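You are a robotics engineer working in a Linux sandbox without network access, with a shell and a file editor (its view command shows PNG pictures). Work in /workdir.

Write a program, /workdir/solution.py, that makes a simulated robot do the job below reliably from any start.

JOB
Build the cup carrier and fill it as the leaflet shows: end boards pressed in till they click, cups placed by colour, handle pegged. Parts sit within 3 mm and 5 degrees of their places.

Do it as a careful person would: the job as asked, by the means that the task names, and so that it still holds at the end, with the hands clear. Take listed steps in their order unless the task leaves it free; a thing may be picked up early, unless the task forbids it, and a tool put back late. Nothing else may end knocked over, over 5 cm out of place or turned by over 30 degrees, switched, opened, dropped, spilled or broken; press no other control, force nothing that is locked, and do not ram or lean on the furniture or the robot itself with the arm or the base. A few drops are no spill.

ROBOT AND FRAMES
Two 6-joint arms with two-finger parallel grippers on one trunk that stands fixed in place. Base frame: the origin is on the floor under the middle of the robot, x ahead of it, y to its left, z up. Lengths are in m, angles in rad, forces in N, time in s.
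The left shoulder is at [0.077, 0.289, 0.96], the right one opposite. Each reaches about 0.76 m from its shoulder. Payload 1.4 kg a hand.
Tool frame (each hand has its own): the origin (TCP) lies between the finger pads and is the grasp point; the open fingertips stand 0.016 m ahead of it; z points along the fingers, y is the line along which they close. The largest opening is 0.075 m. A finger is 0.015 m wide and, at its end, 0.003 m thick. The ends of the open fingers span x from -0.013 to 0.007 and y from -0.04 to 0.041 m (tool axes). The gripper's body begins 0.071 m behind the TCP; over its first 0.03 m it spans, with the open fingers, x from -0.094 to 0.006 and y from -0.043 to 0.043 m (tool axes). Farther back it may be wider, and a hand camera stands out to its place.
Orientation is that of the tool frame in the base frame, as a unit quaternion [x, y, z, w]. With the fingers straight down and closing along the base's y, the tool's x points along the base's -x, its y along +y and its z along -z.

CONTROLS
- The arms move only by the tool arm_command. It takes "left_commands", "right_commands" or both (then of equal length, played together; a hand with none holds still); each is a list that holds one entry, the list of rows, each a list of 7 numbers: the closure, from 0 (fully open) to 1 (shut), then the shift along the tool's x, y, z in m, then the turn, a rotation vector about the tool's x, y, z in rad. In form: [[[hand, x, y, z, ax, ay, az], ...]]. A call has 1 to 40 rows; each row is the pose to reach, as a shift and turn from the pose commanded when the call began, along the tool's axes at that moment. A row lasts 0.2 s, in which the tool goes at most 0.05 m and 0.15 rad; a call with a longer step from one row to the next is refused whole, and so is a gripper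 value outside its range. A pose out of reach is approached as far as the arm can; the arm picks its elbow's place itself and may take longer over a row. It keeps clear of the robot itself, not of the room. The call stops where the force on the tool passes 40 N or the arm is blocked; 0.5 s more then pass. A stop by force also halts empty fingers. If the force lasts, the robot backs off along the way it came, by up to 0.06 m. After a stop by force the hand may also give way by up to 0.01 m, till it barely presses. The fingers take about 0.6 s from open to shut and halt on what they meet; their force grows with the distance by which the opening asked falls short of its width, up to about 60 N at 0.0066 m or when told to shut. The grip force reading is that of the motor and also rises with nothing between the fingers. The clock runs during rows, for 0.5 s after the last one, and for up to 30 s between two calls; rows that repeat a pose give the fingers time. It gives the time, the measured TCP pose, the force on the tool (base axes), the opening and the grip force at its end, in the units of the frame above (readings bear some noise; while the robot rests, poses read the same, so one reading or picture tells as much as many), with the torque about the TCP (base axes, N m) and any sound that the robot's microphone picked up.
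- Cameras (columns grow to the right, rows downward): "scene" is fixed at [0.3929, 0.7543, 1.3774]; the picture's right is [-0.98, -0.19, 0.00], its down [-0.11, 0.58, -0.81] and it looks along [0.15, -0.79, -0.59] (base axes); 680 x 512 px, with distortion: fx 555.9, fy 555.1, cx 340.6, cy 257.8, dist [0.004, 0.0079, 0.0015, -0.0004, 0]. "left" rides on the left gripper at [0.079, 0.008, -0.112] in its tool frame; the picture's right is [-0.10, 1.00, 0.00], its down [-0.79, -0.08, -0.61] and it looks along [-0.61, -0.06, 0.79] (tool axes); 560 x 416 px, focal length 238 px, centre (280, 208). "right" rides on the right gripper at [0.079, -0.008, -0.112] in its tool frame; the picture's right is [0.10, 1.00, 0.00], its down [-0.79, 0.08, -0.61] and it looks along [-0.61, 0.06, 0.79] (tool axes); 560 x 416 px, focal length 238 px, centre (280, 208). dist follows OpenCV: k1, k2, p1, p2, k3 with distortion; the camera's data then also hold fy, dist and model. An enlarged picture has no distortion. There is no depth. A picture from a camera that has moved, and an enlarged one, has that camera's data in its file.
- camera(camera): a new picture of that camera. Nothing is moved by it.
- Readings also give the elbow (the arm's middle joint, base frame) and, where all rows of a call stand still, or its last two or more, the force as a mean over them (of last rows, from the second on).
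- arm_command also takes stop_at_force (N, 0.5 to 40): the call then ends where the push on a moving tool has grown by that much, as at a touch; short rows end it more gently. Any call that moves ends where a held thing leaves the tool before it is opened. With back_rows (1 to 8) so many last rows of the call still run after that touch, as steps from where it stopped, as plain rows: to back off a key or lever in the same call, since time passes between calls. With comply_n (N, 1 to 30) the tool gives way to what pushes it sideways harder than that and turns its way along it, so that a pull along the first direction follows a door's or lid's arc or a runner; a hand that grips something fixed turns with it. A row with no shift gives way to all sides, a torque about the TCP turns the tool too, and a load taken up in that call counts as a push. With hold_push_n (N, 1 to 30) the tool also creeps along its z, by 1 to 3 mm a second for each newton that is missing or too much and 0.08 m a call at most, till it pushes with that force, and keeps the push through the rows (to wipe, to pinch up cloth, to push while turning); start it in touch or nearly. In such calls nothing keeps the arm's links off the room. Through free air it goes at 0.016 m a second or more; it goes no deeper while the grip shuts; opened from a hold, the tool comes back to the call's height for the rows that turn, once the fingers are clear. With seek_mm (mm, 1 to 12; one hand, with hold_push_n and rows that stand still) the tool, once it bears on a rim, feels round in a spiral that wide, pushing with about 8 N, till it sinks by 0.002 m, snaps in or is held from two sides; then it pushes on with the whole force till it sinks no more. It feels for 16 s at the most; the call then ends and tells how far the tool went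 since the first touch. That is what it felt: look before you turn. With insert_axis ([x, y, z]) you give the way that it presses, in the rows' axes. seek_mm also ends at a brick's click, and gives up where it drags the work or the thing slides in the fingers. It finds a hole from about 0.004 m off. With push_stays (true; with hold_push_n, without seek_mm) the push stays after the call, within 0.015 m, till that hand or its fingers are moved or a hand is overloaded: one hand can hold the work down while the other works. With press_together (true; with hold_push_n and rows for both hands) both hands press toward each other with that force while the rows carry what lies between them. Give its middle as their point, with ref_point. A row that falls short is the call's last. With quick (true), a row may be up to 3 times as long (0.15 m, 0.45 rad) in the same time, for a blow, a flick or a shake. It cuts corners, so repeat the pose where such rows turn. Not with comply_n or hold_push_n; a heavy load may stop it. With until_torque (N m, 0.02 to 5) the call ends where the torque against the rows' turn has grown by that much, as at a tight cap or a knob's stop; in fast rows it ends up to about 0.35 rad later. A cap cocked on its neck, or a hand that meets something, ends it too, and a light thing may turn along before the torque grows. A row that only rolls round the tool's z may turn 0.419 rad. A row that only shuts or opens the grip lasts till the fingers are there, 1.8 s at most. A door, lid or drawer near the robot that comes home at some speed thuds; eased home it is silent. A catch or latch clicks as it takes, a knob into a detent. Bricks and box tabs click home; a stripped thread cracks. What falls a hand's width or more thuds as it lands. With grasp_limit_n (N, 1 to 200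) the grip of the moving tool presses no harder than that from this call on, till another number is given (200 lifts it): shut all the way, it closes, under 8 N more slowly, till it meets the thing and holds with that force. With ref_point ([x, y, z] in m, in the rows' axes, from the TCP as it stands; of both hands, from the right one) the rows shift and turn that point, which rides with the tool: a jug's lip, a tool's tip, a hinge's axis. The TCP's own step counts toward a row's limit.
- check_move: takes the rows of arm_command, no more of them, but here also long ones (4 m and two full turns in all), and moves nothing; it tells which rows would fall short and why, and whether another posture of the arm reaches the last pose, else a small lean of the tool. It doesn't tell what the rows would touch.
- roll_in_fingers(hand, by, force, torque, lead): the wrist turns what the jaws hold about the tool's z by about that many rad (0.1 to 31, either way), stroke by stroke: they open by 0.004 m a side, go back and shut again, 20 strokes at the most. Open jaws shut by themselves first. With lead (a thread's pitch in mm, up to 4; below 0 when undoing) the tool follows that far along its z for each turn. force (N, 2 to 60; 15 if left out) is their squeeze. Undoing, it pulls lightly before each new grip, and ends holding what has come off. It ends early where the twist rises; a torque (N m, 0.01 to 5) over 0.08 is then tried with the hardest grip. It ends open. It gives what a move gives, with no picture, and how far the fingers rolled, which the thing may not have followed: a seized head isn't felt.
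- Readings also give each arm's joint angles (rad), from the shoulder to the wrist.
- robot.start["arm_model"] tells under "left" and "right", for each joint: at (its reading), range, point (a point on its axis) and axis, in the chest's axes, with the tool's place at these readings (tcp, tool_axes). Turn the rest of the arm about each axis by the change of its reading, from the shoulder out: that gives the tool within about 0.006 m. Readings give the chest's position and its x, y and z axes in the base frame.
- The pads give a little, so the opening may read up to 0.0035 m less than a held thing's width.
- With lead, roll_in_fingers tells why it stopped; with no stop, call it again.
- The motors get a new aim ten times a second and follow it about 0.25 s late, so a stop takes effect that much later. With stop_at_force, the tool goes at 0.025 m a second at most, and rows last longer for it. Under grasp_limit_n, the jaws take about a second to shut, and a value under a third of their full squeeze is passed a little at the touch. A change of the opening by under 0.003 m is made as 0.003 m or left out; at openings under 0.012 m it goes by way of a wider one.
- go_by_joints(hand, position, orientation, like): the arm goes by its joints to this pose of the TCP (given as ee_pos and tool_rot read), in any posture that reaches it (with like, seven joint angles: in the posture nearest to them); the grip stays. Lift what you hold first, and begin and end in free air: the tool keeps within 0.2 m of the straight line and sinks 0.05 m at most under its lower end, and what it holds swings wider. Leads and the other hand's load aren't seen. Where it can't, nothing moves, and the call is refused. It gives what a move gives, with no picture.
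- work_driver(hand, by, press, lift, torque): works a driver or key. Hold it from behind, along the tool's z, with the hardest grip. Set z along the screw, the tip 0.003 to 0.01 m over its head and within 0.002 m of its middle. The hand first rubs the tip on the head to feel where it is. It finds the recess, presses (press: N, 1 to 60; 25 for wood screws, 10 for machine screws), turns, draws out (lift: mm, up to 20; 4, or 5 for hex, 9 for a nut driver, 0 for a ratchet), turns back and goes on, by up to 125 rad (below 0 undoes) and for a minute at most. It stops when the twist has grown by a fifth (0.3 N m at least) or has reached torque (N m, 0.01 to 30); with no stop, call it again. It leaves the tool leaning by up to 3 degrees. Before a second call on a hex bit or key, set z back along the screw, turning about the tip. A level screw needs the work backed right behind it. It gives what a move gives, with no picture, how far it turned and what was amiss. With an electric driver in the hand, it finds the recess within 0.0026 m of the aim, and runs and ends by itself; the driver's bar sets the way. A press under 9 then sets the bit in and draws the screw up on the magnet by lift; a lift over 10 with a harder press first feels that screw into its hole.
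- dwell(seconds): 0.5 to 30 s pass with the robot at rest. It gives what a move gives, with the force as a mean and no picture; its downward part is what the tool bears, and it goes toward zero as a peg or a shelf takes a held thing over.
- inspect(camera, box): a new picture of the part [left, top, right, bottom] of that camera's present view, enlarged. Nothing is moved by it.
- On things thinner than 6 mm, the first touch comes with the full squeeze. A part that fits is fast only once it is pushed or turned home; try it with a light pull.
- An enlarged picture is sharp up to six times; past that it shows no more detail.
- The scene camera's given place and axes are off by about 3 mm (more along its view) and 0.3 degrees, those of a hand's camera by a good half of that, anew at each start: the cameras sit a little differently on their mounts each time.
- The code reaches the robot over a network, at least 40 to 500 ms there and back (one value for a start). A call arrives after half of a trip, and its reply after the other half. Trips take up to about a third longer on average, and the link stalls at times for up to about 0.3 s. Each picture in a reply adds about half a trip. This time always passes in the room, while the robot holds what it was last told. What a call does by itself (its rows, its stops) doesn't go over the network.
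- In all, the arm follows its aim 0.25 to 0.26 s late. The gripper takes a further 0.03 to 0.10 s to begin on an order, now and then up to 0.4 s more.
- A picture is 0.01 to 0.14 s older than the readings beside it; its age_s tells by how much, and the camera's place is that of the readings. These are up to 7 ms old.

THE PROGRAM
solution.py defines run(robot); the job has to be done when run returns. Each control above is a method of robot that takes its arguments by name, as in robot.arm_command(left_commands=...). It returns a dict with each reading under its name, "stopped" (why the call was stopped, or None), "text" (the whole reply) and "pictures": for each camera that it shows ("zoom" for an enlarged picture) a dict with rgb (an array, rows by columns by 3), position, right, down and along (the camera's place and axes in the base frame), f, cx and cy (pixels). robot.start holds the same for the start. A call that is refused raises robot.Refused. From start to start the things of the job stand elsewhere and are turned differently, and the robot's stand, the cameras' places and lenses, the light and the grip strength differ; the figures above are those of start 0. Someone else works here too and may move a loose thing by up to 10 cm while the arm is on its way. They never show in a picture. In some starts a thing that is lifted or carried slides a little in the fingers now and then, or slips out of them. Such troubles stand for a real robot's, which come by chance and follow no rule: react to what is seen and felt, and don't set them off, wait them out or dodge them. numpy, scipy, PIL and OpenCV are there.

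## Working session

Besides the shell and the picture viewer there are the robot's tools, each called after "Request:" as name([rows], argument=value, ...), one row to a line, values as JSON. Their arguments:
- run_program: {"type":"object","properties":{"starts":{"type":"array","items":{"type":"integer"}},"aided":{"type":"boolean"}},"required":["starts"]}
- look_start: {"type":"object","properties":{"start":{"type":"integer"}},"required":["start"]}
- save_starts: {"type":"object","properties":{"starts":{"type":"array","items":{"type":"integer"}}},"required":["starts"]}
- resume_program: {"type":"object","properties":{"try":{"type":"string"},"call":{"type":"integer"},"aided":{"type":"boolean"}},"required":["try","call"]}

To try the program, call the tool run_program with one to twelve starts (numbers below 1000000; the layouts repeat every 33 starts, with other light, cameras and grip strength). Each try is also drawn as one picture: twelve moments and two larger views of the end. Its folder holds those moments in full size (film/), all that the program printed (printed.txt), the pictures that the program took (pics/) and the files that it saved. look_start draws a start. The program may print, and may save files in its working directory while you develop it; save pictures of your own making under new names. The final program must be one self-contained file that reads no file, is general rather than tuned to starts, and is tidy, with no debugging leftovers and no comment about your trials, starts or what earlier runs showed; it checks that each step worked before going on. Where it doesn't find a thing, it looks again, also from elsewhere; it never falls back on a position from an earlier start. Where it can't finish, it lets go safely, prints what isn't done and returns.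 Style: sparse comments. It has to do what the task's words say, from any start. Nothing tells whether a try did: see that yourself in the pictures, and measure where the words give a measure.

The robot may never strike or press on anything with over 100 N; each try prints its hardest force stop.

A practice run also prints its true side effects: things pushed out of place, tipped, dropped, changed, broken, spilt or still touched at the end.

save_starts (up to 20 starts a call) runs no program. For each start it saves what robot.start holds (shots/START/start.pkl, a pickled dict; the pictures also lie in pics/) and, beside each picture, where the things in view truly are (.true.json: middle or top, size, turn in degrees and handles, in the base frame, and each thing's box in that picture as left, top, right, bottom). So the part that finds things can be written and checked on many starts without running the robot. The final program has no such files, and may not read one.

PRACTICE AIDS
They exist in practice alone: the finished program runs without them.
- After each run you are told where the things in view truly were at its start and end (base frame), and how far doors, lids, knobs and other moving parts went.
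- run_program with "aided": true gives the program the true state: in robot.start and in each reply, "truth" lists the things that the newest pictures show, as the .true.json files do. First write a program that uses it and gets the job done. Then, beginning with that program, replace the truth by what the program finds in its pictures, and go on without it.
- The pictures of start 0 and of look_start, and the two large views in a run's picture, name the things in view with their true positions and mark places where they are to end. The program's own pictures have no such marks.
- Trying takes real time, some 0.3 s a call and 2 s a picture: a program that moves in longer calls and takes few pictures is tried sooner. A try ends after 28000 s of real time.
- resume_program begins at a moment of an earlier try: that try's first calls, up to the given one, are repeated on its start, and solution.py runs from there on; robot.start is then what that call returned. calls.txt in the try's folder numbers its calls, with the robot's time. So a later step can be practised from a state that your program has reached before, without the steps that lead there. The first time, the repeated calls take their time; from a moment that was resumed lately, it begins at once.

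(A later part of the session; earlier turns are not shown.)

```bash
cd /workdir/dev; cat spy.py live.py build.py dbg.py ed.py; cat t46.py; cat off2.py
```

```text
import os,time,pickle,io
def spy(*a): print('  .',*a,flush=True)
def spy_reply(hand,reply): pass
def spy_look(*a): pass
def spy_fit(*a): pass
def checkpoint(*a): pass
def tw(T): d=twist(T); return np.round(np.r_[d[:3]*1e3,d[3:]/DEG],1)
def _named():
    G=globals();N={k:v for k,v in G.items() if isinstance(v,Shape) or (isinstance(v,type) and k in('Node','View','Hand','Job','Stock','Cell','Grasp','Option'))}
    for k in('FINGERS','LIMBS'): N.update({f'{k}{i}':s for i,s in enumerate(G[k])})
    N.update({f'g{j}_{i}':g for j,k in enumerate(KINDS.values()) for i,g in enumerate(k.grasps)})
    N.update({'cup'+k:s for k,s in CUPS.items()});return N
def dump(obj,f):
    ids={id(v):k for k,v in _named().items()}
    class P(pickle.Pickler):
        def persistent_id(s,o): return 'robot' if hasattr(type(o),'is_robot') and not isinstance(o,type) else ids.get(id(o))
    with open(f,'wb') as o: P(o).dump(obj)
def undump(f,robot=None):
    N=_named();N['robot']=robot
    class U(pickle.Unpickler):
        def persistent_load(s,k): return N[k]
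    return U(open(f,'rb')).load()
def draw(view,nodes,hiders,sc=2,fit=None,gain=.7):
    im=cv2.resize((255*(view.rgb/255.)**gain).astype(np.uint8),None,fx=sc,fy=sc,interpolation=cv2.INTER_CUBIC)
    for o in ([o for o in fit.lines if o.view is view] if fit else [Outline(view,n,hiders,7) for n in nodes]):
        if not len(o.X):continue
        uv=o.locate()
        if not fit:o.aim()
        for i,(u,a,s) in enumerate(zip(uv,o.along,o.span)):
            col=(0,255,255) if not fit else (0,255,0) if o.hold[i]>.4 else (255,0,255)
            p,q=[tuple(np.round(((u+k*a*s*.15+.5)*sc-.5)*16).astype(int)) for k in (-1,1)]
            cv2.line(im,p,q,col,1,cv2.LINE_AA,4)
    return im
def spy_move(*a): pass
def spy_views(*a): pass
np.set_printoptions(legacy='1.25',precision=4,suppress=True,linewidth=200)
class Proxy:
    is_robot=True
    def __init__(s,r): s.r,s.start,s.Refused,s.n,s.t=r,r.start,r.Refused,0,0
    def __getattr__(s,k):
        def f(**a):
            s.n+=1;out=getattr(s.r,k)(**a);s.t=out.get('time_s',s.t);return out
        return f
def spy(*a):
    with open('log.txt','a') as f: print(f'{PX.n} {PX.t:.0f}s',*a,file=f)
def spy_reply(hand,reply):
    t=[l for l in reply['text'].splitlines() if not l.startswith(('left_','right_','time_s','chest','left joints','right joints'))]
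    if t: spy('   reply',hand.name,' | '.join(t)[:260])
def spy_look(job,views,*a):
    for v in views: v.tones={}
    dump((job,views,*a),f'look{PX.n:04d}.pkl')
def spy_fit(views,fit):
    ims=[draw(v,None,None,1,fit) for v in views];h=max(i.shape[0] for i in ims)
    cv2.imwrite(f'look{PX.n:04d}.jpg',np.hstack([np.pad(i,((0,h-i.shape[0]),(0,0),(0,0))) for i in ims])[...,::-1])
def checkpoint(job): spy('checkpoint');dump((job,PX.n),f'ck{PX.n:04d}.pkl')
def spy_move(h,before,drag,pace,free):
    with open('moves.pkl','ab') as f: pickle.dump(dict(n=PX.n,side=h.side,q0=before,q=h.q,goal=h.goal,drag=drag,sag=h.sag.copy(),push=h.push,pace=pace,free=free,load=h.load and h.load.name,force=h.force),f)
_run=run
def run(robot):
    global PX
    PX=Proxy(robot);t=time.time()
    try:
        if RESUME:
            job,PX.n=undump(RESUME,PX);Job.begin=lambda s:s.__dict__.update(job.__dict__);_run(PX)
        else: _run(PX)
    except Exception as e:
        import traceback;spy(traceback.format_exc());print('EXC',repr(e))
    spy('end',round(time.time()-t),round(time.process_time()))
def spy_views(views,family,known):
    cv2.imwrite(f'look{PX.n:04d}.jpg',draw(views[-1],family,family+known,1)[...,::-1])
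    for v in views: v.tones={}
    dump((views,family,known),f'find{PX.n:04d}.pkl')
import glob,sys
src=[open(f).read().strip('\n') for f in sorted(glob.glob('/workdir/dev/src/*.py'))]
text='\n\n\n'.join(src)+'\n'
if 'final' in sys.argv:
    text=''.join(l for l in text.splitlines(True) if '#DBG' not in l)
else:
    r=[a for a in sys.argv[1:] if a.endswith('.pkl')]
    text+=f'\nRESUME={r[0] if r else None!r}\n'+open('/workdir/dev/spy.py').read()+open('/workdir/dev/live.py').read()+''.join(open(a).read() for a in sys.argv[1:] if a.endswith('.py'))
compile(text,'solution.py','exec')
open('/workdir/solution.py','w').write(text);print(len(text.splitlines()),'lines')
import glob,pickle,json,sys,time
for f in sorted(glob.glob('/workdir/dev/src/*.py')): exec(compile(open(f).read(),f,'exec'),globals())
exec(open("/workdir/dev/spy.py").read())
np.set_printoptions(precision=4,suppress=True,linewidth=190)
def load(s): return pickle.load(open(f'/workdir/shots/{s}/start.pkl','rb'))
def truth(s):
    T={}
    for c in ['scene','left','right']:
        for t in json.load(open(f'/workdir/shots/{s}/pics/000_{c}.true.json'))['things']: T[(t['name'],tuple(t['centre']))]=t
    return list(T.values())
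def tnodes(tr):
    N={}
    g=lambda n:[t for t in tr if t['name']==n]
    t=g('carrier base')[0];N['base']=Node('base',BASE,flat(*t['centre'][:2],t['yaw']*DEG))
    L=g('long slat');C=g('cross slat')
    pts=np.array([t['centre'][:2] for t in sorted(L+C,key=lambda t:t['centre'][1])]);d=unit(pts[-1]-pts[0]);yaw=math.atan2(d[1],d[0])-math.pi/2
    c=pts.mean(0)+d*.036
    N['rack']=Node('rack',RACK,flat(*c,yaw))
    for i,s in enumerate([LONG]*3+[CROSS]*2+[END]*2): N[f'p{i}']=Node(f'p{i}',s,shift(0,(i-3)*.036,.006),N['rack'])
    t=g('handle bar')[0];N['bar']=Node('bar',BAR,flat(*t['centre'][:2],t['yaw']*DEG,.738))
    for i,t in enumerate(g('tall tea cup')): N[f'c{i}']=Node(f'c{i}',CUPS['white'],flat(*t['centre'][:2],0))
    return N
def grid(ims,cols,f='/workdir/dev/v/a.png'):
    h=max(i.shape[0] for i in ims);w=max(i.shape[1] for i in ims)
    ims=[np.pad(i,((0,h-i.shape[0]),(0,w-i.shape[1]),(0,0))) for i in ims]
    while len(ims)%cols: ims.append(ims[0]*0)
    cv2.imwrite(f,np.vstack([np.hstack(ims[i:i+cols]) for i in range(0,len(ims),cols)])[...,::-1])
import sys
def rep(f,a,b,n=1):
    p='/workdir/dev/src/'+f;s=open(p).read()
    assert s.count(a)>=1,(f,a)
    assert n==0 or s.count(a)==n,(f,a,s.count(a))
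    open(p,'w').write(s.replace(a,b))
def cut(f,a,z,b):
    "replace from the start of a up to (not including) z; z=None: to the end"
    p='/workdir/dev/src/'+f;s=open(p).read()
    assert s.count(a)==1,(f,a,s.count(a))
    i=s.index(a);j=len(s) if z is None else s.index(z,i+1)
    open(p,'w').write(s[:i]+b+s[j:])
exec(open('dbg.py').read())
WIDE=[(26,3.2,11,5)]+COARSE
ims=[]
for n in (635,642,656):
  for name,st in (('fine',FINE),('coarse',COARSE),('wide',WIDE)):
    job,views,sights,stages,subject,guesses=undump(f'../runs/022_start15/look{n:04d}.pkl')
    centre=np.vstack([f for _,f in sights]).mean(0)
    nodes=[x for x in job.things if x.shape is not LEAFLET and norm(x.middle()-centre)<x.shape.radius+.12]
    free={m:m.play for x in nodes+[h.tool for h,_ in sights] for m in x.chain() if m.play is not None}
    B0=job.base.world();t=time.time()
    fit=Fit(views,nodes,job.things,free,st)
    print(n,name,[round(fit.support(nodes,v)[0],2) for v in views],[round(fit.support([subject],v)[0],2) for v in views],round(fit.cost),'bar',tw(inv(job.base.world()@PLACES[BAR][0])@subject.world()),'hand',tw(subject.parent.T),'base',tw(inv(B0)@job.base.world())[[0,1,5]],round(time.time()-t,1))
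    if name=='wide': ims.append(draw(views[1],None,None,1,fit))
  print([x.name for x in nodes])
grid(ims,3)
from off import *
VERB=len(sys.argv)>2
if not VERB: spy=lambda *a:None;import dbg;dbg.spy=spy
class Dry(Job):
    def go(s,hand,q):
        s.make_room(hand,[q]);p=s.way_to(hand,q)
        if p is None: s.park(s.other(hand));p=s.way_to(hand,q)
        if p is None: s.out+='(noway)'
        hand.q=hand.goal=q;hand.refresh()
    def park(s,h): h.q=h.goal=backward(h.side,stance(h,PARKED))[0];h.refresh()
    def take(s,part,hand,grasp,pick):
        hand.width=grasp.width+KINDS[part.shape].spare[0];s.go(hand,pick.joints[-1]);s.c=pick.cost+grasp.cost;s.hold(part,hand,grasp);hand.width=grasp.width
    def touch_up(s): return {}
    def put(s,hand,o,seat):
        s.go(hand,o.joints[-1]);p=hand.load;host=s.host(p.shape);p.parent=seat;s.drags=0;p.T=np.eye(4);hand.load=None
        s.out+=f' {p.name}{hand.name[0]}{s.c+o.cost:.0f}'
    def set_down(s,hand,o):
        s.go(hand,o.joints[-1]);p=hand.load;rest=RESTS[p.shape][0][0]
        p.parent=Node('foot',T=flat(*o.part[:2,3],yaw_of(o.part) if p.shape is not PEG else math.atan2(*o.part[1::-1,2])),play=LOOSE);p.T=rest;hand.load=None
        s.out+=f' ~{p.name}{hand.name[0]}{s.c+o.cost:.0f}'
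    def drag(s,handle,hand,grasp,pick,st):
        s.go(hand,pick.joints[-1]);hand.q=hand.joints_for(shift(z=HOVER)@st[-1]@inv(st[0])@pick.part@grasp.T)[0];hand.refresh()
        s.base.parent.T=st[-1];s.out+=f' [{st[-1][0,3]:.2f},{st[-1][1,3]:.2f},{wrap(yaw_of(st[-1])/DEG-90,180)+90:.0f}]'
    def rake(s,bar,hand,joints,T):
        s.go(hand,joints[0]);hand.q=joints[-1];hand.refresh();bar.parent.T=T@inv(bar.T);s.out+=' RAKE'+hand.name[0]
def dry(n):
    H,S=world(n);J=Dry.__new__(Dry);J.hands=H;J.things=S.things;J.base=S.base;J.bar=S.bar
    E=pickle.load(open('env.pkl','rb'))[n];J.bounds=E['bounds'];J.things.append(loose('leaflet',LEAFLET,E['leaflet']))
    if E['stand'] is not None: J.things.append(loose('stand',STAND,E['stand']))
    if os.path.exists(f'st{n}.pkl'):
        for p,T in zip(S.pegs,[T for k,T in pickle.load(open(f'st{n}.pkl','rb'))['T'] if k=='peg']): p.T=RESTS[PEG][int(T[2,2]>.5)][0];p.parent.T=T@inv(p.T)
    J.steps=[S.plates[:3],S.plates[3:5],S.plates[5:],S.cups,[S.bar],S.pegs];B=S.base.world()
    J.out=f'{n:2d} [{B[0,3]:.2f},{B[1,3]:.2f},{wrap(yaw_of(B)/DEG-90,180)+90:.0f}]';t=time.time()
    try: J.work()
    except Failed as e: J.out+=' FAILED '+str(e)
    print(J.out,f'({time.time()-t:.0f}s)',flush=True);return J
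if __name__=='__main__':
    for n in eval(sys.argv[1]): dry(n)
```

```bash
cd /workdir/runs/022_start1; ls | head -5; wc -l log.txt; grep -n -E "PLAN|UPSET|SITS|drag|rake|review|again [a-z]" log.txt | cut -c1-200 | head -120
```

```text
calls.txt
ck0032.pkl
ck0059.pkl
ck0075.pkl
ck0090.pkl
1587 log.txt
17:32 36s PLAN long slat left True 1.9 [ -2.    0.   44.9   0.  170.    0. ] 0.013672781892277237 0.02000138834865165 [0.5382 0.9032 1.3127 0.829  1.6571 0.7398]
38:59 107s SITS long slat 0.00046874709198600257
40:59 107s drag 5.4 12.1 (array([452.2,  -8. , 730. ,  -0. ,   0. ,   8.7]), array([460. ,  20. , 730. ,  -0. ,  -0. , -51.3]), 'long slat', 'left')
46:69 142s dragged [ 2.3 -1.8 -0.3 -0.2  0.7 -2. ] [-0.6 -0.7  3.7]
47:70 143s dragged [ 0.6 -0.1  0.4  0.2  0.6 -0.2] [-2.6  1.3  3.7]
50:75 150s drag 3.6 8.2 (array([457.7,  18.3, 730. ,   0. ,  -0. , -50.3]), array([420. ,   0. , 730. ,  -0. ,   0. , -80.3]), 'long slat', 'left')
56:84 171s dragged [ 6.5 11.5 -1.5 -2.2  0.6 -1.6] [-3.1  4.   2.1]
57:85 172s dragged [ 2.1  4.9  0.8 -2.2  0.5  0.5] [3.5 0.1 3.2]
60:90 180s PLAN long slat left True 2.0 [ -2.    0.   44.9   0.  170.    0. ] 0.013672781892277278 0.020001388348651703 [ 0.7814  0.8472  1.4248  0.7616  1.437  -0.5372]
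90:130 249s SITS long slat 0.0008043181581114879
92:130 249s PLAN long slat left True 2.0 [ -2.    0.   44.9   0.  170.    0. ] 0.013760001814550938 0.02002393657285159 [ 0.6761  0.9884  1.1527  0.9036  1.4195 -0.6493]
117:166 309s SITS long slat 0.0010459054604600368
119:166 309s PLAN cross slat left True 3.2 [-36.    0.   44.5   0.  175.    0. ] 0.01395794634309888 0.014679641516279431 [0.6271 0.8456 1.394  0.8686 1.6063 0.8612]
144:200 366s SITS cross slat 0.0010181873747053425
146:200 366s drag 8.8 9.8 None
147:200 366s PLAN cross slat left True 8.8 [-45.1   0.   47.    0.  128.    0. ] 0.008918306038877834 0.005761855343370871 [0.9726 0.7391 1.765  0.2059 2.3445 1.0102]
158:217 409s UPSET the cross slat slid in the fingers
160:217 409s PLAN cross slat left True 5.6 [-53.7   1.2  54.7  -0.7 127.8  -2.5] None 0.007061798449663634 [0.9831 0.6881 1.8097 0.188  2.3407 1.0296]
178:240 441s SITS cross slat 0.0011509545298373145
180:240 441s PLAN end board left True 2.6 [ -1.7   0.  113.2   0.  154.    0. ] 0.014830014491292962 0.03 [0.5698 0.4641 1.7938 0.5868 1.851  0.7636]
208:280 508s SITS end board 0.0005457906279177624
210:280 508s drag 4.6 5.7 None
211:280 508s PLAN end board left True 4.6 [  -0.    -2.7  119.4 -104.1  104.1   37.9] 0.03 0.023508596485422643 [ 0.6866  0.8254  1.2476  0.5398  1.1239 -0.5205]
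240:320 584s SITS end board 0.001012233085263759
242:320 584s drag 43.7 41.5 (array([432.6,   0.2, 730. ,   0. ,  -0. , -79.5]), array([ 440. ,   20. ,  730. ,   -0. ,    0. , -109.5]), 'end board', 'right')
248:330 621s dragged [-0.7 -3.2  1.7  0.3  0.  -2.1] [ 0.6 -0.4  2.6]
249:331 623s dragged [-0.  -1.   0.8  0.9  0.1 -0.9] [-1.  -3.5  3.6]
252:336 630s PLAN blue cup right True 2.0 [ -2.2   0.   72.    0.  180.    0. ] 0.03 0.0137108369647246 [ 0.7582  0.8279  1.3009  0.9831  1.572  -0.4877]
277:371 704s SITS blue cup 0.0025733103833920513
293:389 726s SITS blue cup 0.002009782007957248
302:401 741s SITS blue cup 0.0023176653964955326
311:412 756s SITS blue cup 0.0037784862760133335
313:412 756s PLAN green cup right True 2.8 [ -4.5   0.   72.9   0.  146.    0. ] 0.03 0.01029896529976148 [0.848  0.745  1.5107 0.2724 1.6245 0.12  ]
337:447 836s SITS green cup 0.0008106766736375493
339:447 836s PLAN green cup right True 5.8 [ -3.2   0.   73.    0.  168.    0. ] 0.03 0.0038359061703507284 [ 0.594   0.799   1.3374  0.7669  1.5401 -0.1225]
383:502 924s SITS green cup 0.0015965144607539266
385:502 924s PLAN white cup right True 1.2 [ -3.2   0.   73.    0.  168.    0. ] 0.03 0.013499203720556397 [ 0.7823  0.8651  1.2076  0.8415  1.5189 -0.1979]
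408:535 996s SITS white cup 0.002128479484702406
419:548 1013s SITS white cup 0.002217656369264136
434:565 1036s SITS white cup 0.0016361479691664063
436:565 1036s PLAN blue cup right True 6.1 [ -4.8   0.   72.    0.  136.    0. ] 0.03 0.005947000712460756 [ 0.5856  1.0638  0.9443  0.7873  0.853  -1.063 ]
473:611 1116s SITS blue cup 0.0011432113478779605
475:611 1116s PLAN white cup right True 3.1 [ -4.    0.   73.3   0.  157.    0. ] 0.027791635031425028 0.008515438881293956 [0.6815 0.808  1.3441 0.5585 1.6449 0.2155]
505:652 1186s SITS white cup 0.0018993766478036145
507:652 1186s rake 15.2 (array([ 633.4, -350.7,  738. ,   -0. ,   -0. ,   94. ]), array([ 587.9, -371.8,  738. ,   -0. ,   -0. ,  -44. ]), 'right')
510:655 1196s UPSET the handle bar is not where it was
512:656 1196s again handle bar 1 0.0 [ 0.6334 -0.3507  0.738 ]
513:658 1202s again handle bar 2 0.82 [ 0.5727 -0.3663  0.738 ]
514:658 1202s PLAN handle bar right True 7.2 [-116.4    0.    11.3    0.   145.     0. ] 0.02250000010112163 0.004403926471390008 [ 0.4585  0.2867  1.9958  0.3875  1.1452 -0.6831]
542:694 1282s SITS handle bar 0.0011114351263947595
544:694 1282s PLAN peg right True 6.3 [-11.4   0.   20.9   0.  102.    0. ] 0.021462732671135187 0.0075030336755427815 [ 0.2174  0.3024  2.5516 -0.9065  0.557  -0.3366]
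600:763 1411s UPSET the peg does not go in
602:763 1411s PLAN peg right True 3.3 [-11.4   0.   20.9   0.  102.    0. ] None 0.011586156184908207 [ 0.2554  0.2447  2.7585 -1.1912  0.8252 -0.1827]
653:822 1512s UPSET the peg does not go in
655:822 1512s PLAN peg right True 3.5 [-11.4   0.   20.9   0.  102.    0. ] None 0.011853542842909905 [ 0.1577  0.1988  2.6632 -0.8751  0.5405 -0.404 ]
693:862 1612s UPSET the peg is not where it was
695:863 1612s again peg 1 0.65 [0.6866 0.1629 0.7674]
696:863 1612s PLAN peg right False 8.9 [-11.5   0.    0.5 -69.3  69.3 -69.3] 0.013188478356441592 0.022299999999999986 [0.3914 0.601  2.0397 0.4714 1.5583 1.63  ]
722:884 1670s PLAN peg left True 4.7 [-10.    0.   24.7   0.  122.    0. ] 0.02059914664592355 0.01052799049833917 [0.1832 0.8072 1.3255 0.0343 1.477  0.0172]
746:902 1725s UPSET the base is not where it was
748:903 1725s again base 1 0.0 [0.5826 0.1028 0.737 ]
750:905 1732s again base 2 0.54 [0.5073 0.1114 0.737 ]
752:907 1740s again base 3 0.56 [0.5068 0.111  0.737 ]
753:907 1740s PLAN peg left True 2.7 [-10.    0.   24.7   0.  122.    0. ] None 0.010083872844000853 [ 0.6128  0.4891  1.8825 -0.1905  1.623   0.101 ]
850:970 1862s UPSET the peg is not where it was
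852:970 1862s PLAN peg left True 6.0 [-10.    0.   24.7   0.  122.    0. ] None 0.004385523903170242 [ 0.2611  0.2273  2.2706 -0.2945  1.7655  0.191 ]
861:977 1877s UPSET the peg is not where it was
863:977 1877s PLAN peg left True 6.1 [-10.    0.   24.7   0.  122.    0. ] None 0.004385523903170183 [ 0.2626  0.2304  2.2716 -0.304   1.7708  0.1919]
873:984 1899s UPSET the peg is not where it was
875:984 1899s PLAN peg left True 6.1 [-10.    0.   24.7   0.  122.    0. ] None 0.004385523903170379 [ 0.2635  0.2323  2.2722 -0.3097  1.774   0.1924]
883:989 1917s UPSET the peg is not where it was
885:989 1917s PLAN peg left True 6.1 [-10.    0.   24.7   0.  122.    0. ] None 0.004385523903170163 [ 0.264   0.2334  2.2725 -0.3131  1.7759  0.1927]
895:996 1940s UPSET the peg is not where it was
897:996 1940s PLAN peg left True 6.1 [-10.    0.   24.7   0.  122.    0. ] None 0.004385523903170261 [ 0.2643  0.2341  2.2727 -0.3151  1.7771  0.1929]
905:1001 1958s UPSET the peg is not where it was
907:1001 1958s PLAN peg left True 6.1 [-10.    0.   24.7   0.  122.    0. ] None 0.004385523903170168 [ 0.2645  0.2345  2.2729 -0.3163  1.7778  0.193 ]
915:1006 1976s UPSET the peg is not where it was
917:1006 1976s PLAN peg left True 6.1 [-10.    0.   24.7   0.  122.    0. ] None 0.00438552390317034 [ 0.2647  0.2347  2.2729 -0.317   1.7782  0.1931]
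927:1013 1998s UPSET the peg is not where it was
929:1013 1998s PLAN peg left True 6.1 [-10.    0.   24.7   0.  122.    0. ] None 0.004385523903170207 [ 0.2647  0.2349  2.273  -0.3175  1.7784  0.1931]
937:1018 2016s UPSET the peg is not where it was
939:1018 2016s PLAN peg left True 6.1 [-10.    0.   24.7   0.  122.    0. ] None 0.004385523903170068 [ 0.2648  0.235   2.273  -0.3177  1.7786  0.1932]
947:1023 2035s UPSET the peg is not where it was
949:1023 2035s PLAN peg left True 6.1 [-10.    0.   24.7   0.  122.    0. ] None 0.004385523903170403 [ 0.2648  0.235   2.273  -0.3179  1.7787  0.1932]
957:1028 2053s UPSET the peg is not where it was
959:1028 2053s PLAN peg left True 6.1 [-10.    0.   24.7   0.  122.    0. ] None 0.004385523903170303 [ 0.2648  0.2351  2.273  -0.318   1.7787  0.1932]
967:1033 2071s UPSET the peg is not where it was
969:1033 2071s PLAN peg left True 6.1 [-10.    0.   24.7   0.  122.    0. ] None 0.004385523903170044 [ 0.2648  0.2351  2.273  -0.3181  1.7787  0.1932]
979:1040 2093s UPSET the peg is not where it was
981:1040 2093s PLAN peg left True 6.1 [-10.    0.   24.7   0.  122.    0. ] None 0.00438552390317034 [ 0.2648  0.2351  2.273  -0.3181  1.7788  0.1932]
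989:1045 2111s UPSET the peg is not where it was
991:1045 2111s PLAN peg left True 6.1 [-10.    0.   24.7   0.  122.    0. ] None 0.004385523903170166 [ 0.2648  0.2351  2.273  -0.3181  1.7788  0.1932]
1001:1052 2134s UPSET the peg is not where it was
1003:1052 2134s PLAN peg left True 6.1 [-10.    0.   24.7   0.  122.    0. ] None 0.0043855239031703385 [ 0.2648  0.2351  2.273  -0.3181  1.7788  0.1932]
1011:1057 2152s UPSET the peg is not where it was
1013:1057 2152s PLAN peg left True 6.1 [-10.    0.   24.7   0.  122.    0. ] None 0.004385523903170418 [ 0.2648  0.2351  2.273  -0.3181  1.7788  0.1932]
1021:1062 2170s UPSET the peg is not where it was
1023:1062 2170s PLAN peg left True 6.1 [-10.    0.   24.7   0.  122.    0. ] None 0.004385523903170163 [ 0.2648  0.2351  2.273  -0.3181  1.7788  0.1932]
1031:1067 2188s UPSET the peg is not where it was
1033:1067 2188s PLAN peg left True 6.1 [-10.    0.   24.7   0.  122.    0. ] None 0.004385523903170301 [ 0.2648  0.2351  2.273  -0.3181  1.7788  0.1932]
1041:1072 2206s UPSET the peg is not where it was
1043:1072 2206s PLAN peg left True 6.1 [-10.    0.   24.7   0.  122.    0. ] None 0.004385523903170222 [ 0.2648  0.2351  2.273  -0.3181  1.7788  0.1932]
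1054:1079 2228s UPSET the peg slid in the fingers
1056:1079 2228s PLAN peg left True 4.7 [ -3.9   1.5  29.   -0.1 160.    0. ] None 0.008338006961415952 [ 0.126   0.6764  1.2595  1.0391  1.2761 -0.8727]
1066:1085 2252s UPSET the peg slid in the fingers
1068:1085 2252s PLAN peg left True 9.0 [   3.1    1.5   25.8    0.2 -155.2   -0.5] None 0.004911612911135992 [-0.08    0.8428  1.1268  1.268   1.1147  1.5186]
1311:1239 2483s SITS peg 0.01623494653702407
1552:1394 2709s UPSET the peg is not where it was
1554:1395 2709s again peg 1 0.56 [0.5145 0.1979 0.873 ]
1558:1399 2732s again peg 2 0.28 [0.5163 0.2604 0.873 ]
1560:1401 2740s again peg 3 0.23 [0.6208 0.0397 0.873 ]
1562:1403 2752s again peg 4 0.39 [0.5079 0.1957 0.873 ]
1564:1405 2761s again peg 5 0.23 [0.4823 0.191  0.873 ]
1566:1407 2771s again peg 6 0.23 [0.4825 0.1911 0.873 ]
1568:1409 2782s again peg 7 0.2 [0.3959 0.0654 0.873 ]
1570:1411 2790s again peg 8 0.18 [0.4043 0.0643 0.873 ]
1572:1413 2800s again peg 9 0.15 [0.4163 0.082  0.873 ]
1574:1415 2809s again peg 10 0.18 [0.3978 0.0442 0.873 ]
1576:1417 2816s again peg 11 0.18 [0.4135 0.0791 0.873 ]
1578:1419 2825s again peg 12 0.18 [0.4136 0.0811 0.873 ]
```

```bash
cd /workdir/runs/022_start1; sed -n 505,660p log.txt | cut -c1-210
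```

```text
652 1186s SITS white cup 0.0018993766478036145
652 1186s checkpoint
652 1186s rake 15.2 (array([ 633.4, -350.7,  738. ,   -0. ,   -0. ,   94. ]), array([ 587.9, -371.8,  738. ,   -0. ,   -0. ,  -44. ]), 'right')
653 1192s travel right [0, 1, 0]
655 1196s look [1.7] [0.03] 0 [-0.4 -0.1  0.  -0.  -0.  -0. ] [0.03]
655 1196s UPSET the handle bar is not where it was
655 1196s checkpoint
656 1196s again handle bar 1 0.0 [ 0.6334 -0.3507  0.738 ]
658 1202s again handle bar 2 0.82 [ 0.5727 -0.3663  0.738 ]
658 1202s PLAN handle bar right True 7.2 [-116.4    0.    11.3    0.   145.     0. ] 0.02250000010112163 0.004403926471390008 [ 0.4585  0.2867  1.9958  0.3875  1.1452 -0.6831]
659 1205s travel right [0, 1, 0]
661 1211s look [1.7] [0.86] 2 [ 0.9  0.8  1.1 -0.1  0.4 -0. ] [0.85]
663 1213s look [3.1] [0.85] 0 [ 0.1 -0.1 -0.3  0.2  0.1 -0.1] [0.85]
666 1218s at [-2.6  1.6 -2.2 -0.2  0.1  0.3]
667 1220s shut 0.0129 [-1.7  1.  -0.5 -0.2 -0.   0.3]
668 1223s travel right [0, 2, 4]
671 1239s watch (2.940522649481246, 761) [ 0.198  -0.185  -0.1288]
671 1239s travel left [0, 1, 0]
674 1244s look [3.3, 1.7] [0.84, 0.83] 10 [ 1.2  0.1 -0.1 -0.  -0.3  0.2] [-0.5  1.1 -1.8 -0.4 -0.1  0. ] [0.85]
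674 1244s      seen [-238.7    1.3   -2.5   -0.2    0.2    0. ] [ 0.5 -0.2 -0.2] [-0.   0.3  2.7 -0.   0.  -0.4]
674 1244s watch (2.732047951086745, 2295) [ 0.1955 -0.1885 -0.132 ]
677 1248s look [3.3, 1.7] [0.84, 0.83] 7 [-0.8 -0.4 -0.5  0.1 -0.1 -0.1] [ 0.3 -0.5  0.2 -0.   0.   0.1] [0.84]
677 1248s      seen [-224.2   -0.9   -1.2   -0.2    0.    -0. ] [ 0.3 -1.  -1.1] [ 0.   0.3  2.6  0.1  0.  -0.4]
678 1251s      again [-225.8    0.2   -0.7    0.2    0.1   -0.4] [ 0.6  0.4 -1.1]
679 1252s      in [-217.4    0.3    0.5    0.1    0.1   -0.3] [-0.9 -4.4  1.8]
680 1256s      shaken [-210.7   -0.1    1.3   -0.5   -0.4    0.2] [-0.1 -0.1 -0.1]
680 1256s watch (1.225869160838816, 1135) [ 0.1915 -0.0831 -0.1375]
680 1256s travel left [0, 1, 0]
684 1268s look [3.6, 1.7] [0.81, 0.81] 13 [0.8 0.2 0.6 0.  0.2 0.1] [-0.2 -0.3  0.  -0.1 -0.1 -0. ] [0.85]
684 1268s      seen [-42.6   0.7  -1.   -0.1   0.6  -0.3] [-0.3 -0.8 -0.8] [ 1.1  0.2  1.   0.3  0.4 -0.5]
685 1271s      again [-40.    0.4  -0.8  -0.    0.3  -0.1] [-0.7 -0.9 -1.2]
686 1273s      in [-28.2   0.4  -0.8   0.1   0.2  -0.2] [-0.8 -0.8  0.4]
687 1276s      down [-0.1 -0.3 -1.1  0.1  0.2 -0.1] [-2.1 -1.  -0.1]
689 1276s look [3.7, 2.0] [0.82, 0.81] 13 [ 0.1  0.  -0.2  0.   0.   0. ] [-0.5  0.1 -0.2  0.  -0.1 -0.1] [0.84]
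689 1276s      seen [-0.2 -0.4 -0.6 -0.1  0.1  0.1] [-2.1 -1.  -0.1] [ 1.1  0.3  0.8  0.4  0.2 -0.6]
694 1282s look [4.0, 2.0] [0.82, 0.81] 15 [-0.9  0.8  0.2  0.  -0.1 -0.1] [-0.5 -0.5  0.2  0.  -0.1  0. ] [0.84]
694 1282s      seen [-0.1 -0.2 -0.8 -1.5  0.   0. ] [ 0.4 -0.4 -0.4] [0. 0. 0. 0. 0. 0.]
694 1282s SITS handle bar 0.0011114351263947595
694 1282s checkpoint
694 1282s PLAN peg right True 6.3 [-11.4   0.   20.9   0.  102.    0. ] 0.021462732671135187 0.0075030336755427815 [ 0.2174  0.3024  2.5516 -0.9065  0.557  -0.3366]
695 1289s travel right [0, 1, 0]
697 1297s look [1.8] [0.82] 5 [-2.6  1.7  2.6 -0.4  0.2 -0.1] [0.82]
699 1299s look [4.0] [0.86] 0 [ 0.7 -0.1 -1.3 -0.  -0.  -0. ] [0.86]
701 1303s at [-0.2  1.1 -2.9 -0.  -0.3 -0.2]
702 1305s shut 0.0125 [ 0.1  0.7 -1.  -0.  -0.1 -0.1]
703 1307s travel right [1, 2, 1]
706 1320s watch (1.4181714470942115, 1377) [ 0.1906 -0.0778 -0.1419]
706 1320s travel left [0, 1, 0]
709 1324s look [1.9, 3.6] [0.8, 0.78] 24 [ 2.6 -1.1 -1.9 -0.3 -0.1  0. ] [ 0.5  1.1  1.6  0.7  0.3 -0. ] [0.78]
709 1324s      seen [-2.3 -2.1 42.3  0.7  1.1 -1.6] [-0.5  0.6  0.7] [-0.6  0.3  0.7  0.   1.  -0.3]
712 1326s look [2.3, 4.0] [0.79, 0.78] 15 [-0.6  0.7  0.9 -0.2  0.  -0. ] [ 0.3 -0.5  1.   0.2  0.1  0. ] [0.74]
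712 1326s      seen [-0.2 -0.3 29.   0.8  0.5 -0.4] [0.  0.2 0.4] [-0.4  0.2  0.4 -0.   1.2  0. ]
713 1330s      in [ 1.3 -0.3 21.2 -0.3 -0.1 -0.2] [-1.2 -0.5  2.5]
714 1333s      shaken [ 1.1  0.2 20.3 -0.5 -0.6  0.5] [0.  1.  2.1]
717 1334s look [2.5, 4.0] [0.74, 0.77] 16 [ 0.3 -1.  -0.6  0.2 -0.2  0.1] [-0.1  0.8  1.5  0.3  0.  -0.3] [0.72]
717 1334s      seen [ 1.1  0.4 22.8  1.8  1.1 -1.4] [ 1.3  1.7 -4.3] [-1.2  0.2  1.5 -0.1  1.5  0. ]
718 1338s      again [ 0.9  1.5 29.1  0.   0.1 -0. ] [-1.5  0.6 -0.2]
719 1339s      again [ 1.5  0.1 30.1 -0.4 -0.4  0.2] [-1.5 -0.8  1.5]
720 1341s      in [ 3.  -1.  23.6 -0.8 -0.6  0.4] [ 0.  -0.9  2. ]
721 1344s      shaken [ 1.3  0.2 20.6 -0.4 -0.5  0.4] [0.4 0.7 0.5]
724 1346s look [2.5, 4.0] [0.75, 0.77] 16 [-0.3  0.2  0.4  0.1 -0.3  0.2] [-0.4 -0.4 -0.5  0.1  0.2 -0.2] [0.71]
724 1346s      seen [ 1.7  1.9 22.9  0.8  1.5 -0.6] [ 0.7  1.5 -3. ] [-1.4  0.2  1.8 -0.   2.6  0.2]
725 1349s      again [-0.3  0.7 27.7  0.1  0.1  0. ] [ 0.5  0.4 -0.9]
726 1351s      in [ 2.2 -3.4 23.8 -1.7 -0.8  0.2] [0.3 0.3 2.5]
727 1354s      shaken [ 0.2  1.1 20.8 -0.1 -0.4  0.1] [-0.7 -1.3  3. ]
730 1355s look [2.5, 4.0] [0.77, 0.76] 19 [ 1.  -0.1 -0.1  0.1 -0.1 -0.1] [-0.2  0.1  0.4  0.1  0.2 -0.2] [0.7]
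730 1355s      seen [ 0.8  0.6 23.1  0.7  1.  -0.7] [-0.2  0.9 -4.7] [-2.4  0.2  2.6 -0.   3.3  0.2]
731 1358s      again [ 2.  -2.3 35.8 -1.3 -0.6 -0.2] [ 0.6  0.5 -0.5]
732 1360s      again [ 1.1  0.1 30.3 -0.4 -0.3  0.2] [-1.5 -0.7  0.3]
733 1362s      in [ 1.6 -0.2 23.3 -0.2 -0.2  0.3] [-0.6 -0.2  1.1]
734 1365s      shaken [ 0.8  0.9 20.6  0.  -0.3  0.5] [0.  0.2 0.5]
737 1367s look [2.2, 3.9] [0.73, 0.76] 29 [-1.4 -0.7 -0.5 -0.  -0.1  0.3] [ 0.   0.3 -0.3  0.1  0.  -0.1] [0.7]
737 1367s      seen [ 3.  -5.5 36.3  0.  -0.5 -0.2] [-0.5 -0.2  0.6] [-2.   0.3  3.   0.   3.2 -0.1]
738 1370s      again [ 0.9 -1.2 30.  -0.3 -0.1  0.2] [ 0.1 -0.2  0.3]
739 1371s      again [ 0.1 -0.5 30.4  0.  -0.   0.2] [ 0.3  1.  -2.4]
740 1373s      in [ 1.3 -0.9 22.8 -0.9 -0.8  0.5] [-2.1 -0.9  2.6]
741 1376s      shaken [ 0.4  1.4 21.8 -0.6 -0.5  0.6] [ 0.1 -0.7  1.6]
744 1378s look [2.5, 4.0] [0.76, 0.76] 21 [-0.4  0.3  1.1 -0.2  0.2 -0.1] [ 0.1 -0.7 -0.1  0.1  0.1  0.2] [0.7]
744 1378s      seen [ 0.5  2.5 23.  -0.3  0.3  0.2] [ 1.   1.2 -3.2] [-1.   0.2  1.  -0.   2.9 -0. ]
745 1380s      again [-1.2  3.1 23.3  0.9  0.7 -0.1] [ 1.4  1.3 -3.6]
746 1382s      again [-1.5  3.  23.5  1.2  0.8 -0.3] [ 0.1  1.5 -5.6]
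747 1384s      in [ 1.2  1.2 22.6 -0.  -0.4  0.5] [-0.6  0.   1. ]
748 1387s      shaken [-0.7  1.5 21.1  0.2 -0.5  0.6] [-0.1 -0.7  0.2]
751 1388s look [2.2, 4.0] [0.73, 0.77] 29 [-0.3  0.1  0.1 -0.1  0.2  0. ] [-0.4 -0.4  0.4  0.1  0.   0. ] [0.72]
751 1388s      seen [ 2.  -3.1 34.1  0.  -0.2  0.7] [-0.6  0.2 -0.8] [-1.3  0.3  1.8  0.   2.6 -0.1]
752 1391s      again [ 1.  -0.5 31.8 -0.6 -0.7  0.4] [ 1.4 -1.4  1.1]
753 1392s      again [ 0.5 -0.7 33.  -0.6 -0.6  0.3] [ 1.1  0.4 -0.4]
754 1394s      in [ 0.4 -0.7 23.3 -0.5 -0.4  0.3] [-0.2 -0.3  2.3]
755 1398s      shaken [ 0.3  0.7 22.1 -0.7 -0.5  0.5] [-1.1  0.5  1.1]
758 1399s look [2.5, 4.0] [0.77, 0.76] 29 [ 0.  -0.2  0.6 -0.2  0.2 -0.1] [-0.1  0.2  0.3  0.1  0.2  0.2] [0.72]
758 1399s      seen [ 0.3  1.3 23.5 -0.1  0.8 -0.1] [ 1.2  0.1 -2.9] [-0.5  0.3  0.5 -0.   2.5 -0. ]
759 1402s      again [-0.5  0.7 23.5  0.1  0.9 -0.3] [ 0.8  2.4 -4.8]
760 1403s      again [ 0.2 -0.3 32.2 -0.3 -0.2 -0.1] [ 0.4  0.7 -1.3]
761 1405s      in [ 1.6 -2.5 24.3 -1.3 -0.7  0.2] [0.  0.4 0.9]
762 1408s      shaken [ 1.2  1.8 20.9 -0.1 -0.7  0.8] [-0.6  0.2  1.3]
763 1411s UPSET the peg does not go in
763 1411s checkpoint
763 1411s PLAN peg right True 3.3 [-11.4   0.   20.9   0.  102.    0. ] None 0.011586156184908207 [ 0.2554  0.2447  2.7585 -1.1912  0.8252 -0.1827]
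764 1417s travel right [0, 1, 0]
765 1419s watch (1.5886616536114553, 1242) [ 0.164  -0.1245 -0.1419]
765 1419s travel left [0, 1, 0]
768 1425s look [1.8, 3.4] [0.82, 0.82] 36 [ 0.2  0.8 -1.4 -0.1 -0.2 -0.1] [ 0.3  2.4  0.2 -0.5 -0.1  0.2] [0.81]
768 1425s      seen [ 3.2 -2.  49.9 -0.9 -2.1  2.5] [ 0.3  0.  -1.2] [-1.1  0.4  1.5  0.   1.6 -0.2]
771 1428s look [2.3, 3.9] [0.83, 0.83] 32 [ 1.8 -0.2 -0.2 -0.  -0.   0.1] [ 0.2  0.5 -1.4 -0.3 -0.1  0.2] [0.77]
771 1428s      seen [-0.2 -1.  29.  -0.2 -0.6  0.8] [ 0.7 -0.3  1.4] [-1.1  0.3  1.6 -0.   1.5 -0.1]
772 1431s      in [ 0.2 -0.5 21.6 -0.1 -0.4  0.5] [ 0.  -0.7  1.3]
773 1435s      shaken [-0.5  0.5 20.3 -0.2 -0.4  0.3] [-1.1 -0.5  2.1]
776 1436s look [2.4, 4.0] [0.83, 0.82] 36 [-0.7 -1.2 -0.4 -0.  -0.  -0.1] [ 0.8  0.4 -0.1 -0.2  0.   0.2] [0.78]
776 1436s      seen [ 0.8 -1.5 27.7  0.2 -0.1 -0.6] [-0.9  0.4 -2.6] [-1.4  0.3  2.3 -0.1  1.2  0. ]
777 1439s      again [ 0.5 -0.8 32.  -0.1 -0.7  0.1] [ 0.6  0.5 -1.8]
778 1441s      in [ 2.1 -0.2 22.2 -0.1 -0.5  0.3] [0.8 0.2 2. ]
779 1444s      shaken [ 0.5  0.7 20.9 -0.7 -0.4  0.3] [2.2 0.8 1.3]
782 1446s look [2.3, 3.9] [0.83, 0.84] 39 [-0.6  0.7  0.8  0.   0.1 -0. ] [ 0.5 -0.6  0.6  0.  -0.2 -0. ] [0.77]
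782 1446s      seen [ 3.  -0.5 32.1 -0.6 -0.1  0.3] [ 0.7  0.4 -1.1] [-1.1  0.3  1.8 -0.   1.  -0.1]
783 1448s      again [ 2.1  0.8 29.8 -0.2 -0.2  0.5] [0.8 1.  0.1]
784 1450s      again [ 1.8  0.4 32.1 -0.4 -0.5  0.4] [ 1.   0.7 -0.5]
785 1452s      in [ 2.1  0.5 23.2 -0.5 -0.7  0.4] [ 0.  -0.1  1.4]
786 1455s      shaken [ 0.7  0.6 21.6 -0.2 -0.8  0.3] [-0.8 -1.   1.8]
789 1456s look [2.5, 4.0] [0.81, 0.83] 48 [ 0.7 -0.6  0.1  0.1 -0.3  0.1] [ 0.   0.1 -0.7 -0.2  0.3 -0.1] [0.76]
789 1456s      seen [ 0.6  0.9 22.2  0.3  0.5 -0.7] [ 0.   0.1 -3.4] [-1.4  0.3  1.9 -0.   1.5 -0. ]
790 1459s      again [-1.4  1.2 22.6  0.8  1.2 -0.7] [ 1.4  1.9 -4.2]
791 1461s      again [-0.3  1.7 27.1  0.2  0.5 -0. ] [ 0.   1.3 -1.5]
792 1462s      in [ 1.9 -0.6 23.7 -0.6 -0.9  0.3] [0.4 0.1 1.3]
793 1466s      shaken [-0.7  0.6 20.3 -0.2 -0.2  0. ] [-0.7  0.3 -0.1]
796 1467s look [2.2, 3.9] [0.81, 0.83] 46 [-0.5  0.3  0.5  0.1 -0.  -0.1] [-0.1 -0.3  1.  -0.   0.  -0.1] [0.78]
796 1467s      seen [ 2.3 -3.4 33.6 -0.7 -1.9  0.3] [-0.1  0.2 -0.8] [-0.9  0.3  1.9 -0.  -0.3 -0.1]
797 1470s      again [ 1.4 -1.3 33.5 -0.5 -1.   0.2] [ 0.  -1.2 -0.7]
798 1472s      again [ 0.4 -1.  31.4 -0.5 -0.6  0.3] [-0.6 -0.2  1.1]
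799 1474s      in [ 1.6 -1.6 23.1 -0.3 -0.5  0.3] [-0.2 -0.5  2.5]
800 1477s      shaken [-0.3  0.  21.2 -0.4 -0.6  0.1] [ 0.4 -0.1  2.7]
803 1478s look [2.5, 4.0] [0.82, 0.81] 56 [ 0.8 -0.2  0.3 -0.1  0.2  0. ] [ 0.2  0.3 -0.1 -0.   0.1  0. ] [0.74]
803 1478s      seen [-0.4 -0.5 22.   0.6  0.2 -0.3] [ 1.4  1.6 -4.4] [-0.9  0.3  2.  -0.  -0.8 -0. ]
804 1481s      again [-2.7  1.1 22.6  0.8  1.1 -0.2] [ 2.2  0.4 -4.2]
805 1483s      again [-2.8  0.7 22.8  0.8  1.2 -0.2] [ 1.8  1.1 -4.5]
806 1485s      in [ 3.1 -2.8 25.2 -0.9 -1.  -0.1] [-0.5 -0.7  0. ]
807 1488s      shaken [ 0.3  1.2 20.5 -0.1 -0.4  0.2] [-0.5 -0.8  0.2]
810 1489s look [2.1, 3.7] [0.75, 0.83] 60 [-0.  -0.2  0.2  0.4 -0.3  0.3] [ 0.4  0.5  2.3  0.1 -0.5 -0.4] [0.77]
810 1489s      seen [ 3.3 -3.5 36.9  0.4 -2.4 -0.4] [-0.8  0.  -1.3] [-1.4  0.4  3.3 -0.  -2.2 -0.1]
811 1493s      again [ 4.2 -1.7 36.1 -0.6 -1.5  0.1] [ 0.9 -0.4 -1.3]
812 1495s      again [ 1.7 -1.6 33.2 -0.3 -0.7  0.1] [0.8 0.9 0.3]
813 1496s      in [ 2.7  0.1 22.3 -0.4 -0.7  0.3] [-0.2  0.1  1.3]
814 1500s      shaken [ 1.9 -0.1 20.5 -0.6 -0.7  0.6] [-0.2  0.5  0.4]
817 1501s look [2.6, 4.0] [0.76, 0.82] 62 [ 0.7 -1.   0.2  0.1  0.   0.1] [ 0.6  0.6 -0.4  0.  -0.  -0.1] [0.72]
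817 1501s      seen [ 0.5  0.8 22.9  0.5  1.4  0. ] [ 2.   1.  -3.8] [-1.6  0.3  3.1 -0.1 -1.6  0. ]
818 1504s      again [ 1.3 -1.5 30.7 -0.3  0.2 -0.1] [ 2.2  0.  -1.1]
819 1505s      again [ 1.6  0.3 30.4 -0.1 -0.6  0.5] [0.1 0.9 1.7]
820 1507s      in [ 1.5  1.  21.9 -0.  -0.5  0.5] [ 0.3 -1.1  1.4]
821 1510s      shaken [-0.2  0.8 20.4 -0.4 -0.8  0.4] [-1.5 -1.1  1.8]
822 1512s UPSET the peg does not go in
822 1512s checkpoint
822 1512s PLAN peg right True 3.5 [-11.4   0.   20.9   0.  102.    0. ] None 0.011853542842909905 [ 0.1577  0.1988  2.6632 -0.8751  0.5405 -0.404 ]
822 1512s travel right [0, 1, 0]
823 1515s watch (1.2724437335388417, 2295) [ 0.1563 -0.1345 -0.1396]
825 1515s look [1.9, 3.5] [0.69, 0.64] 38 [ 0.9  0.9  1.7 -0.   0.2  0.1] [ 0.9 -0.8  1.5 -0.2 -0.   0.1] [0.77]
825 1515s      seen [-6.3  6.7 43.4 -3.1 -0.   0. ] [-1.4  0.7 -0.8] [-0.7  0.4  2.2 -0.  -1.7 -0.1]
828 1519s look [2.3, 3.9] [0.72, 0.61] 29 [-0.  -0.2 -0.3  0.2 -0.5 -0.1] [ 0.5 -0.1  1.6 -0.  -0.3 -0.1] [0.7]
```

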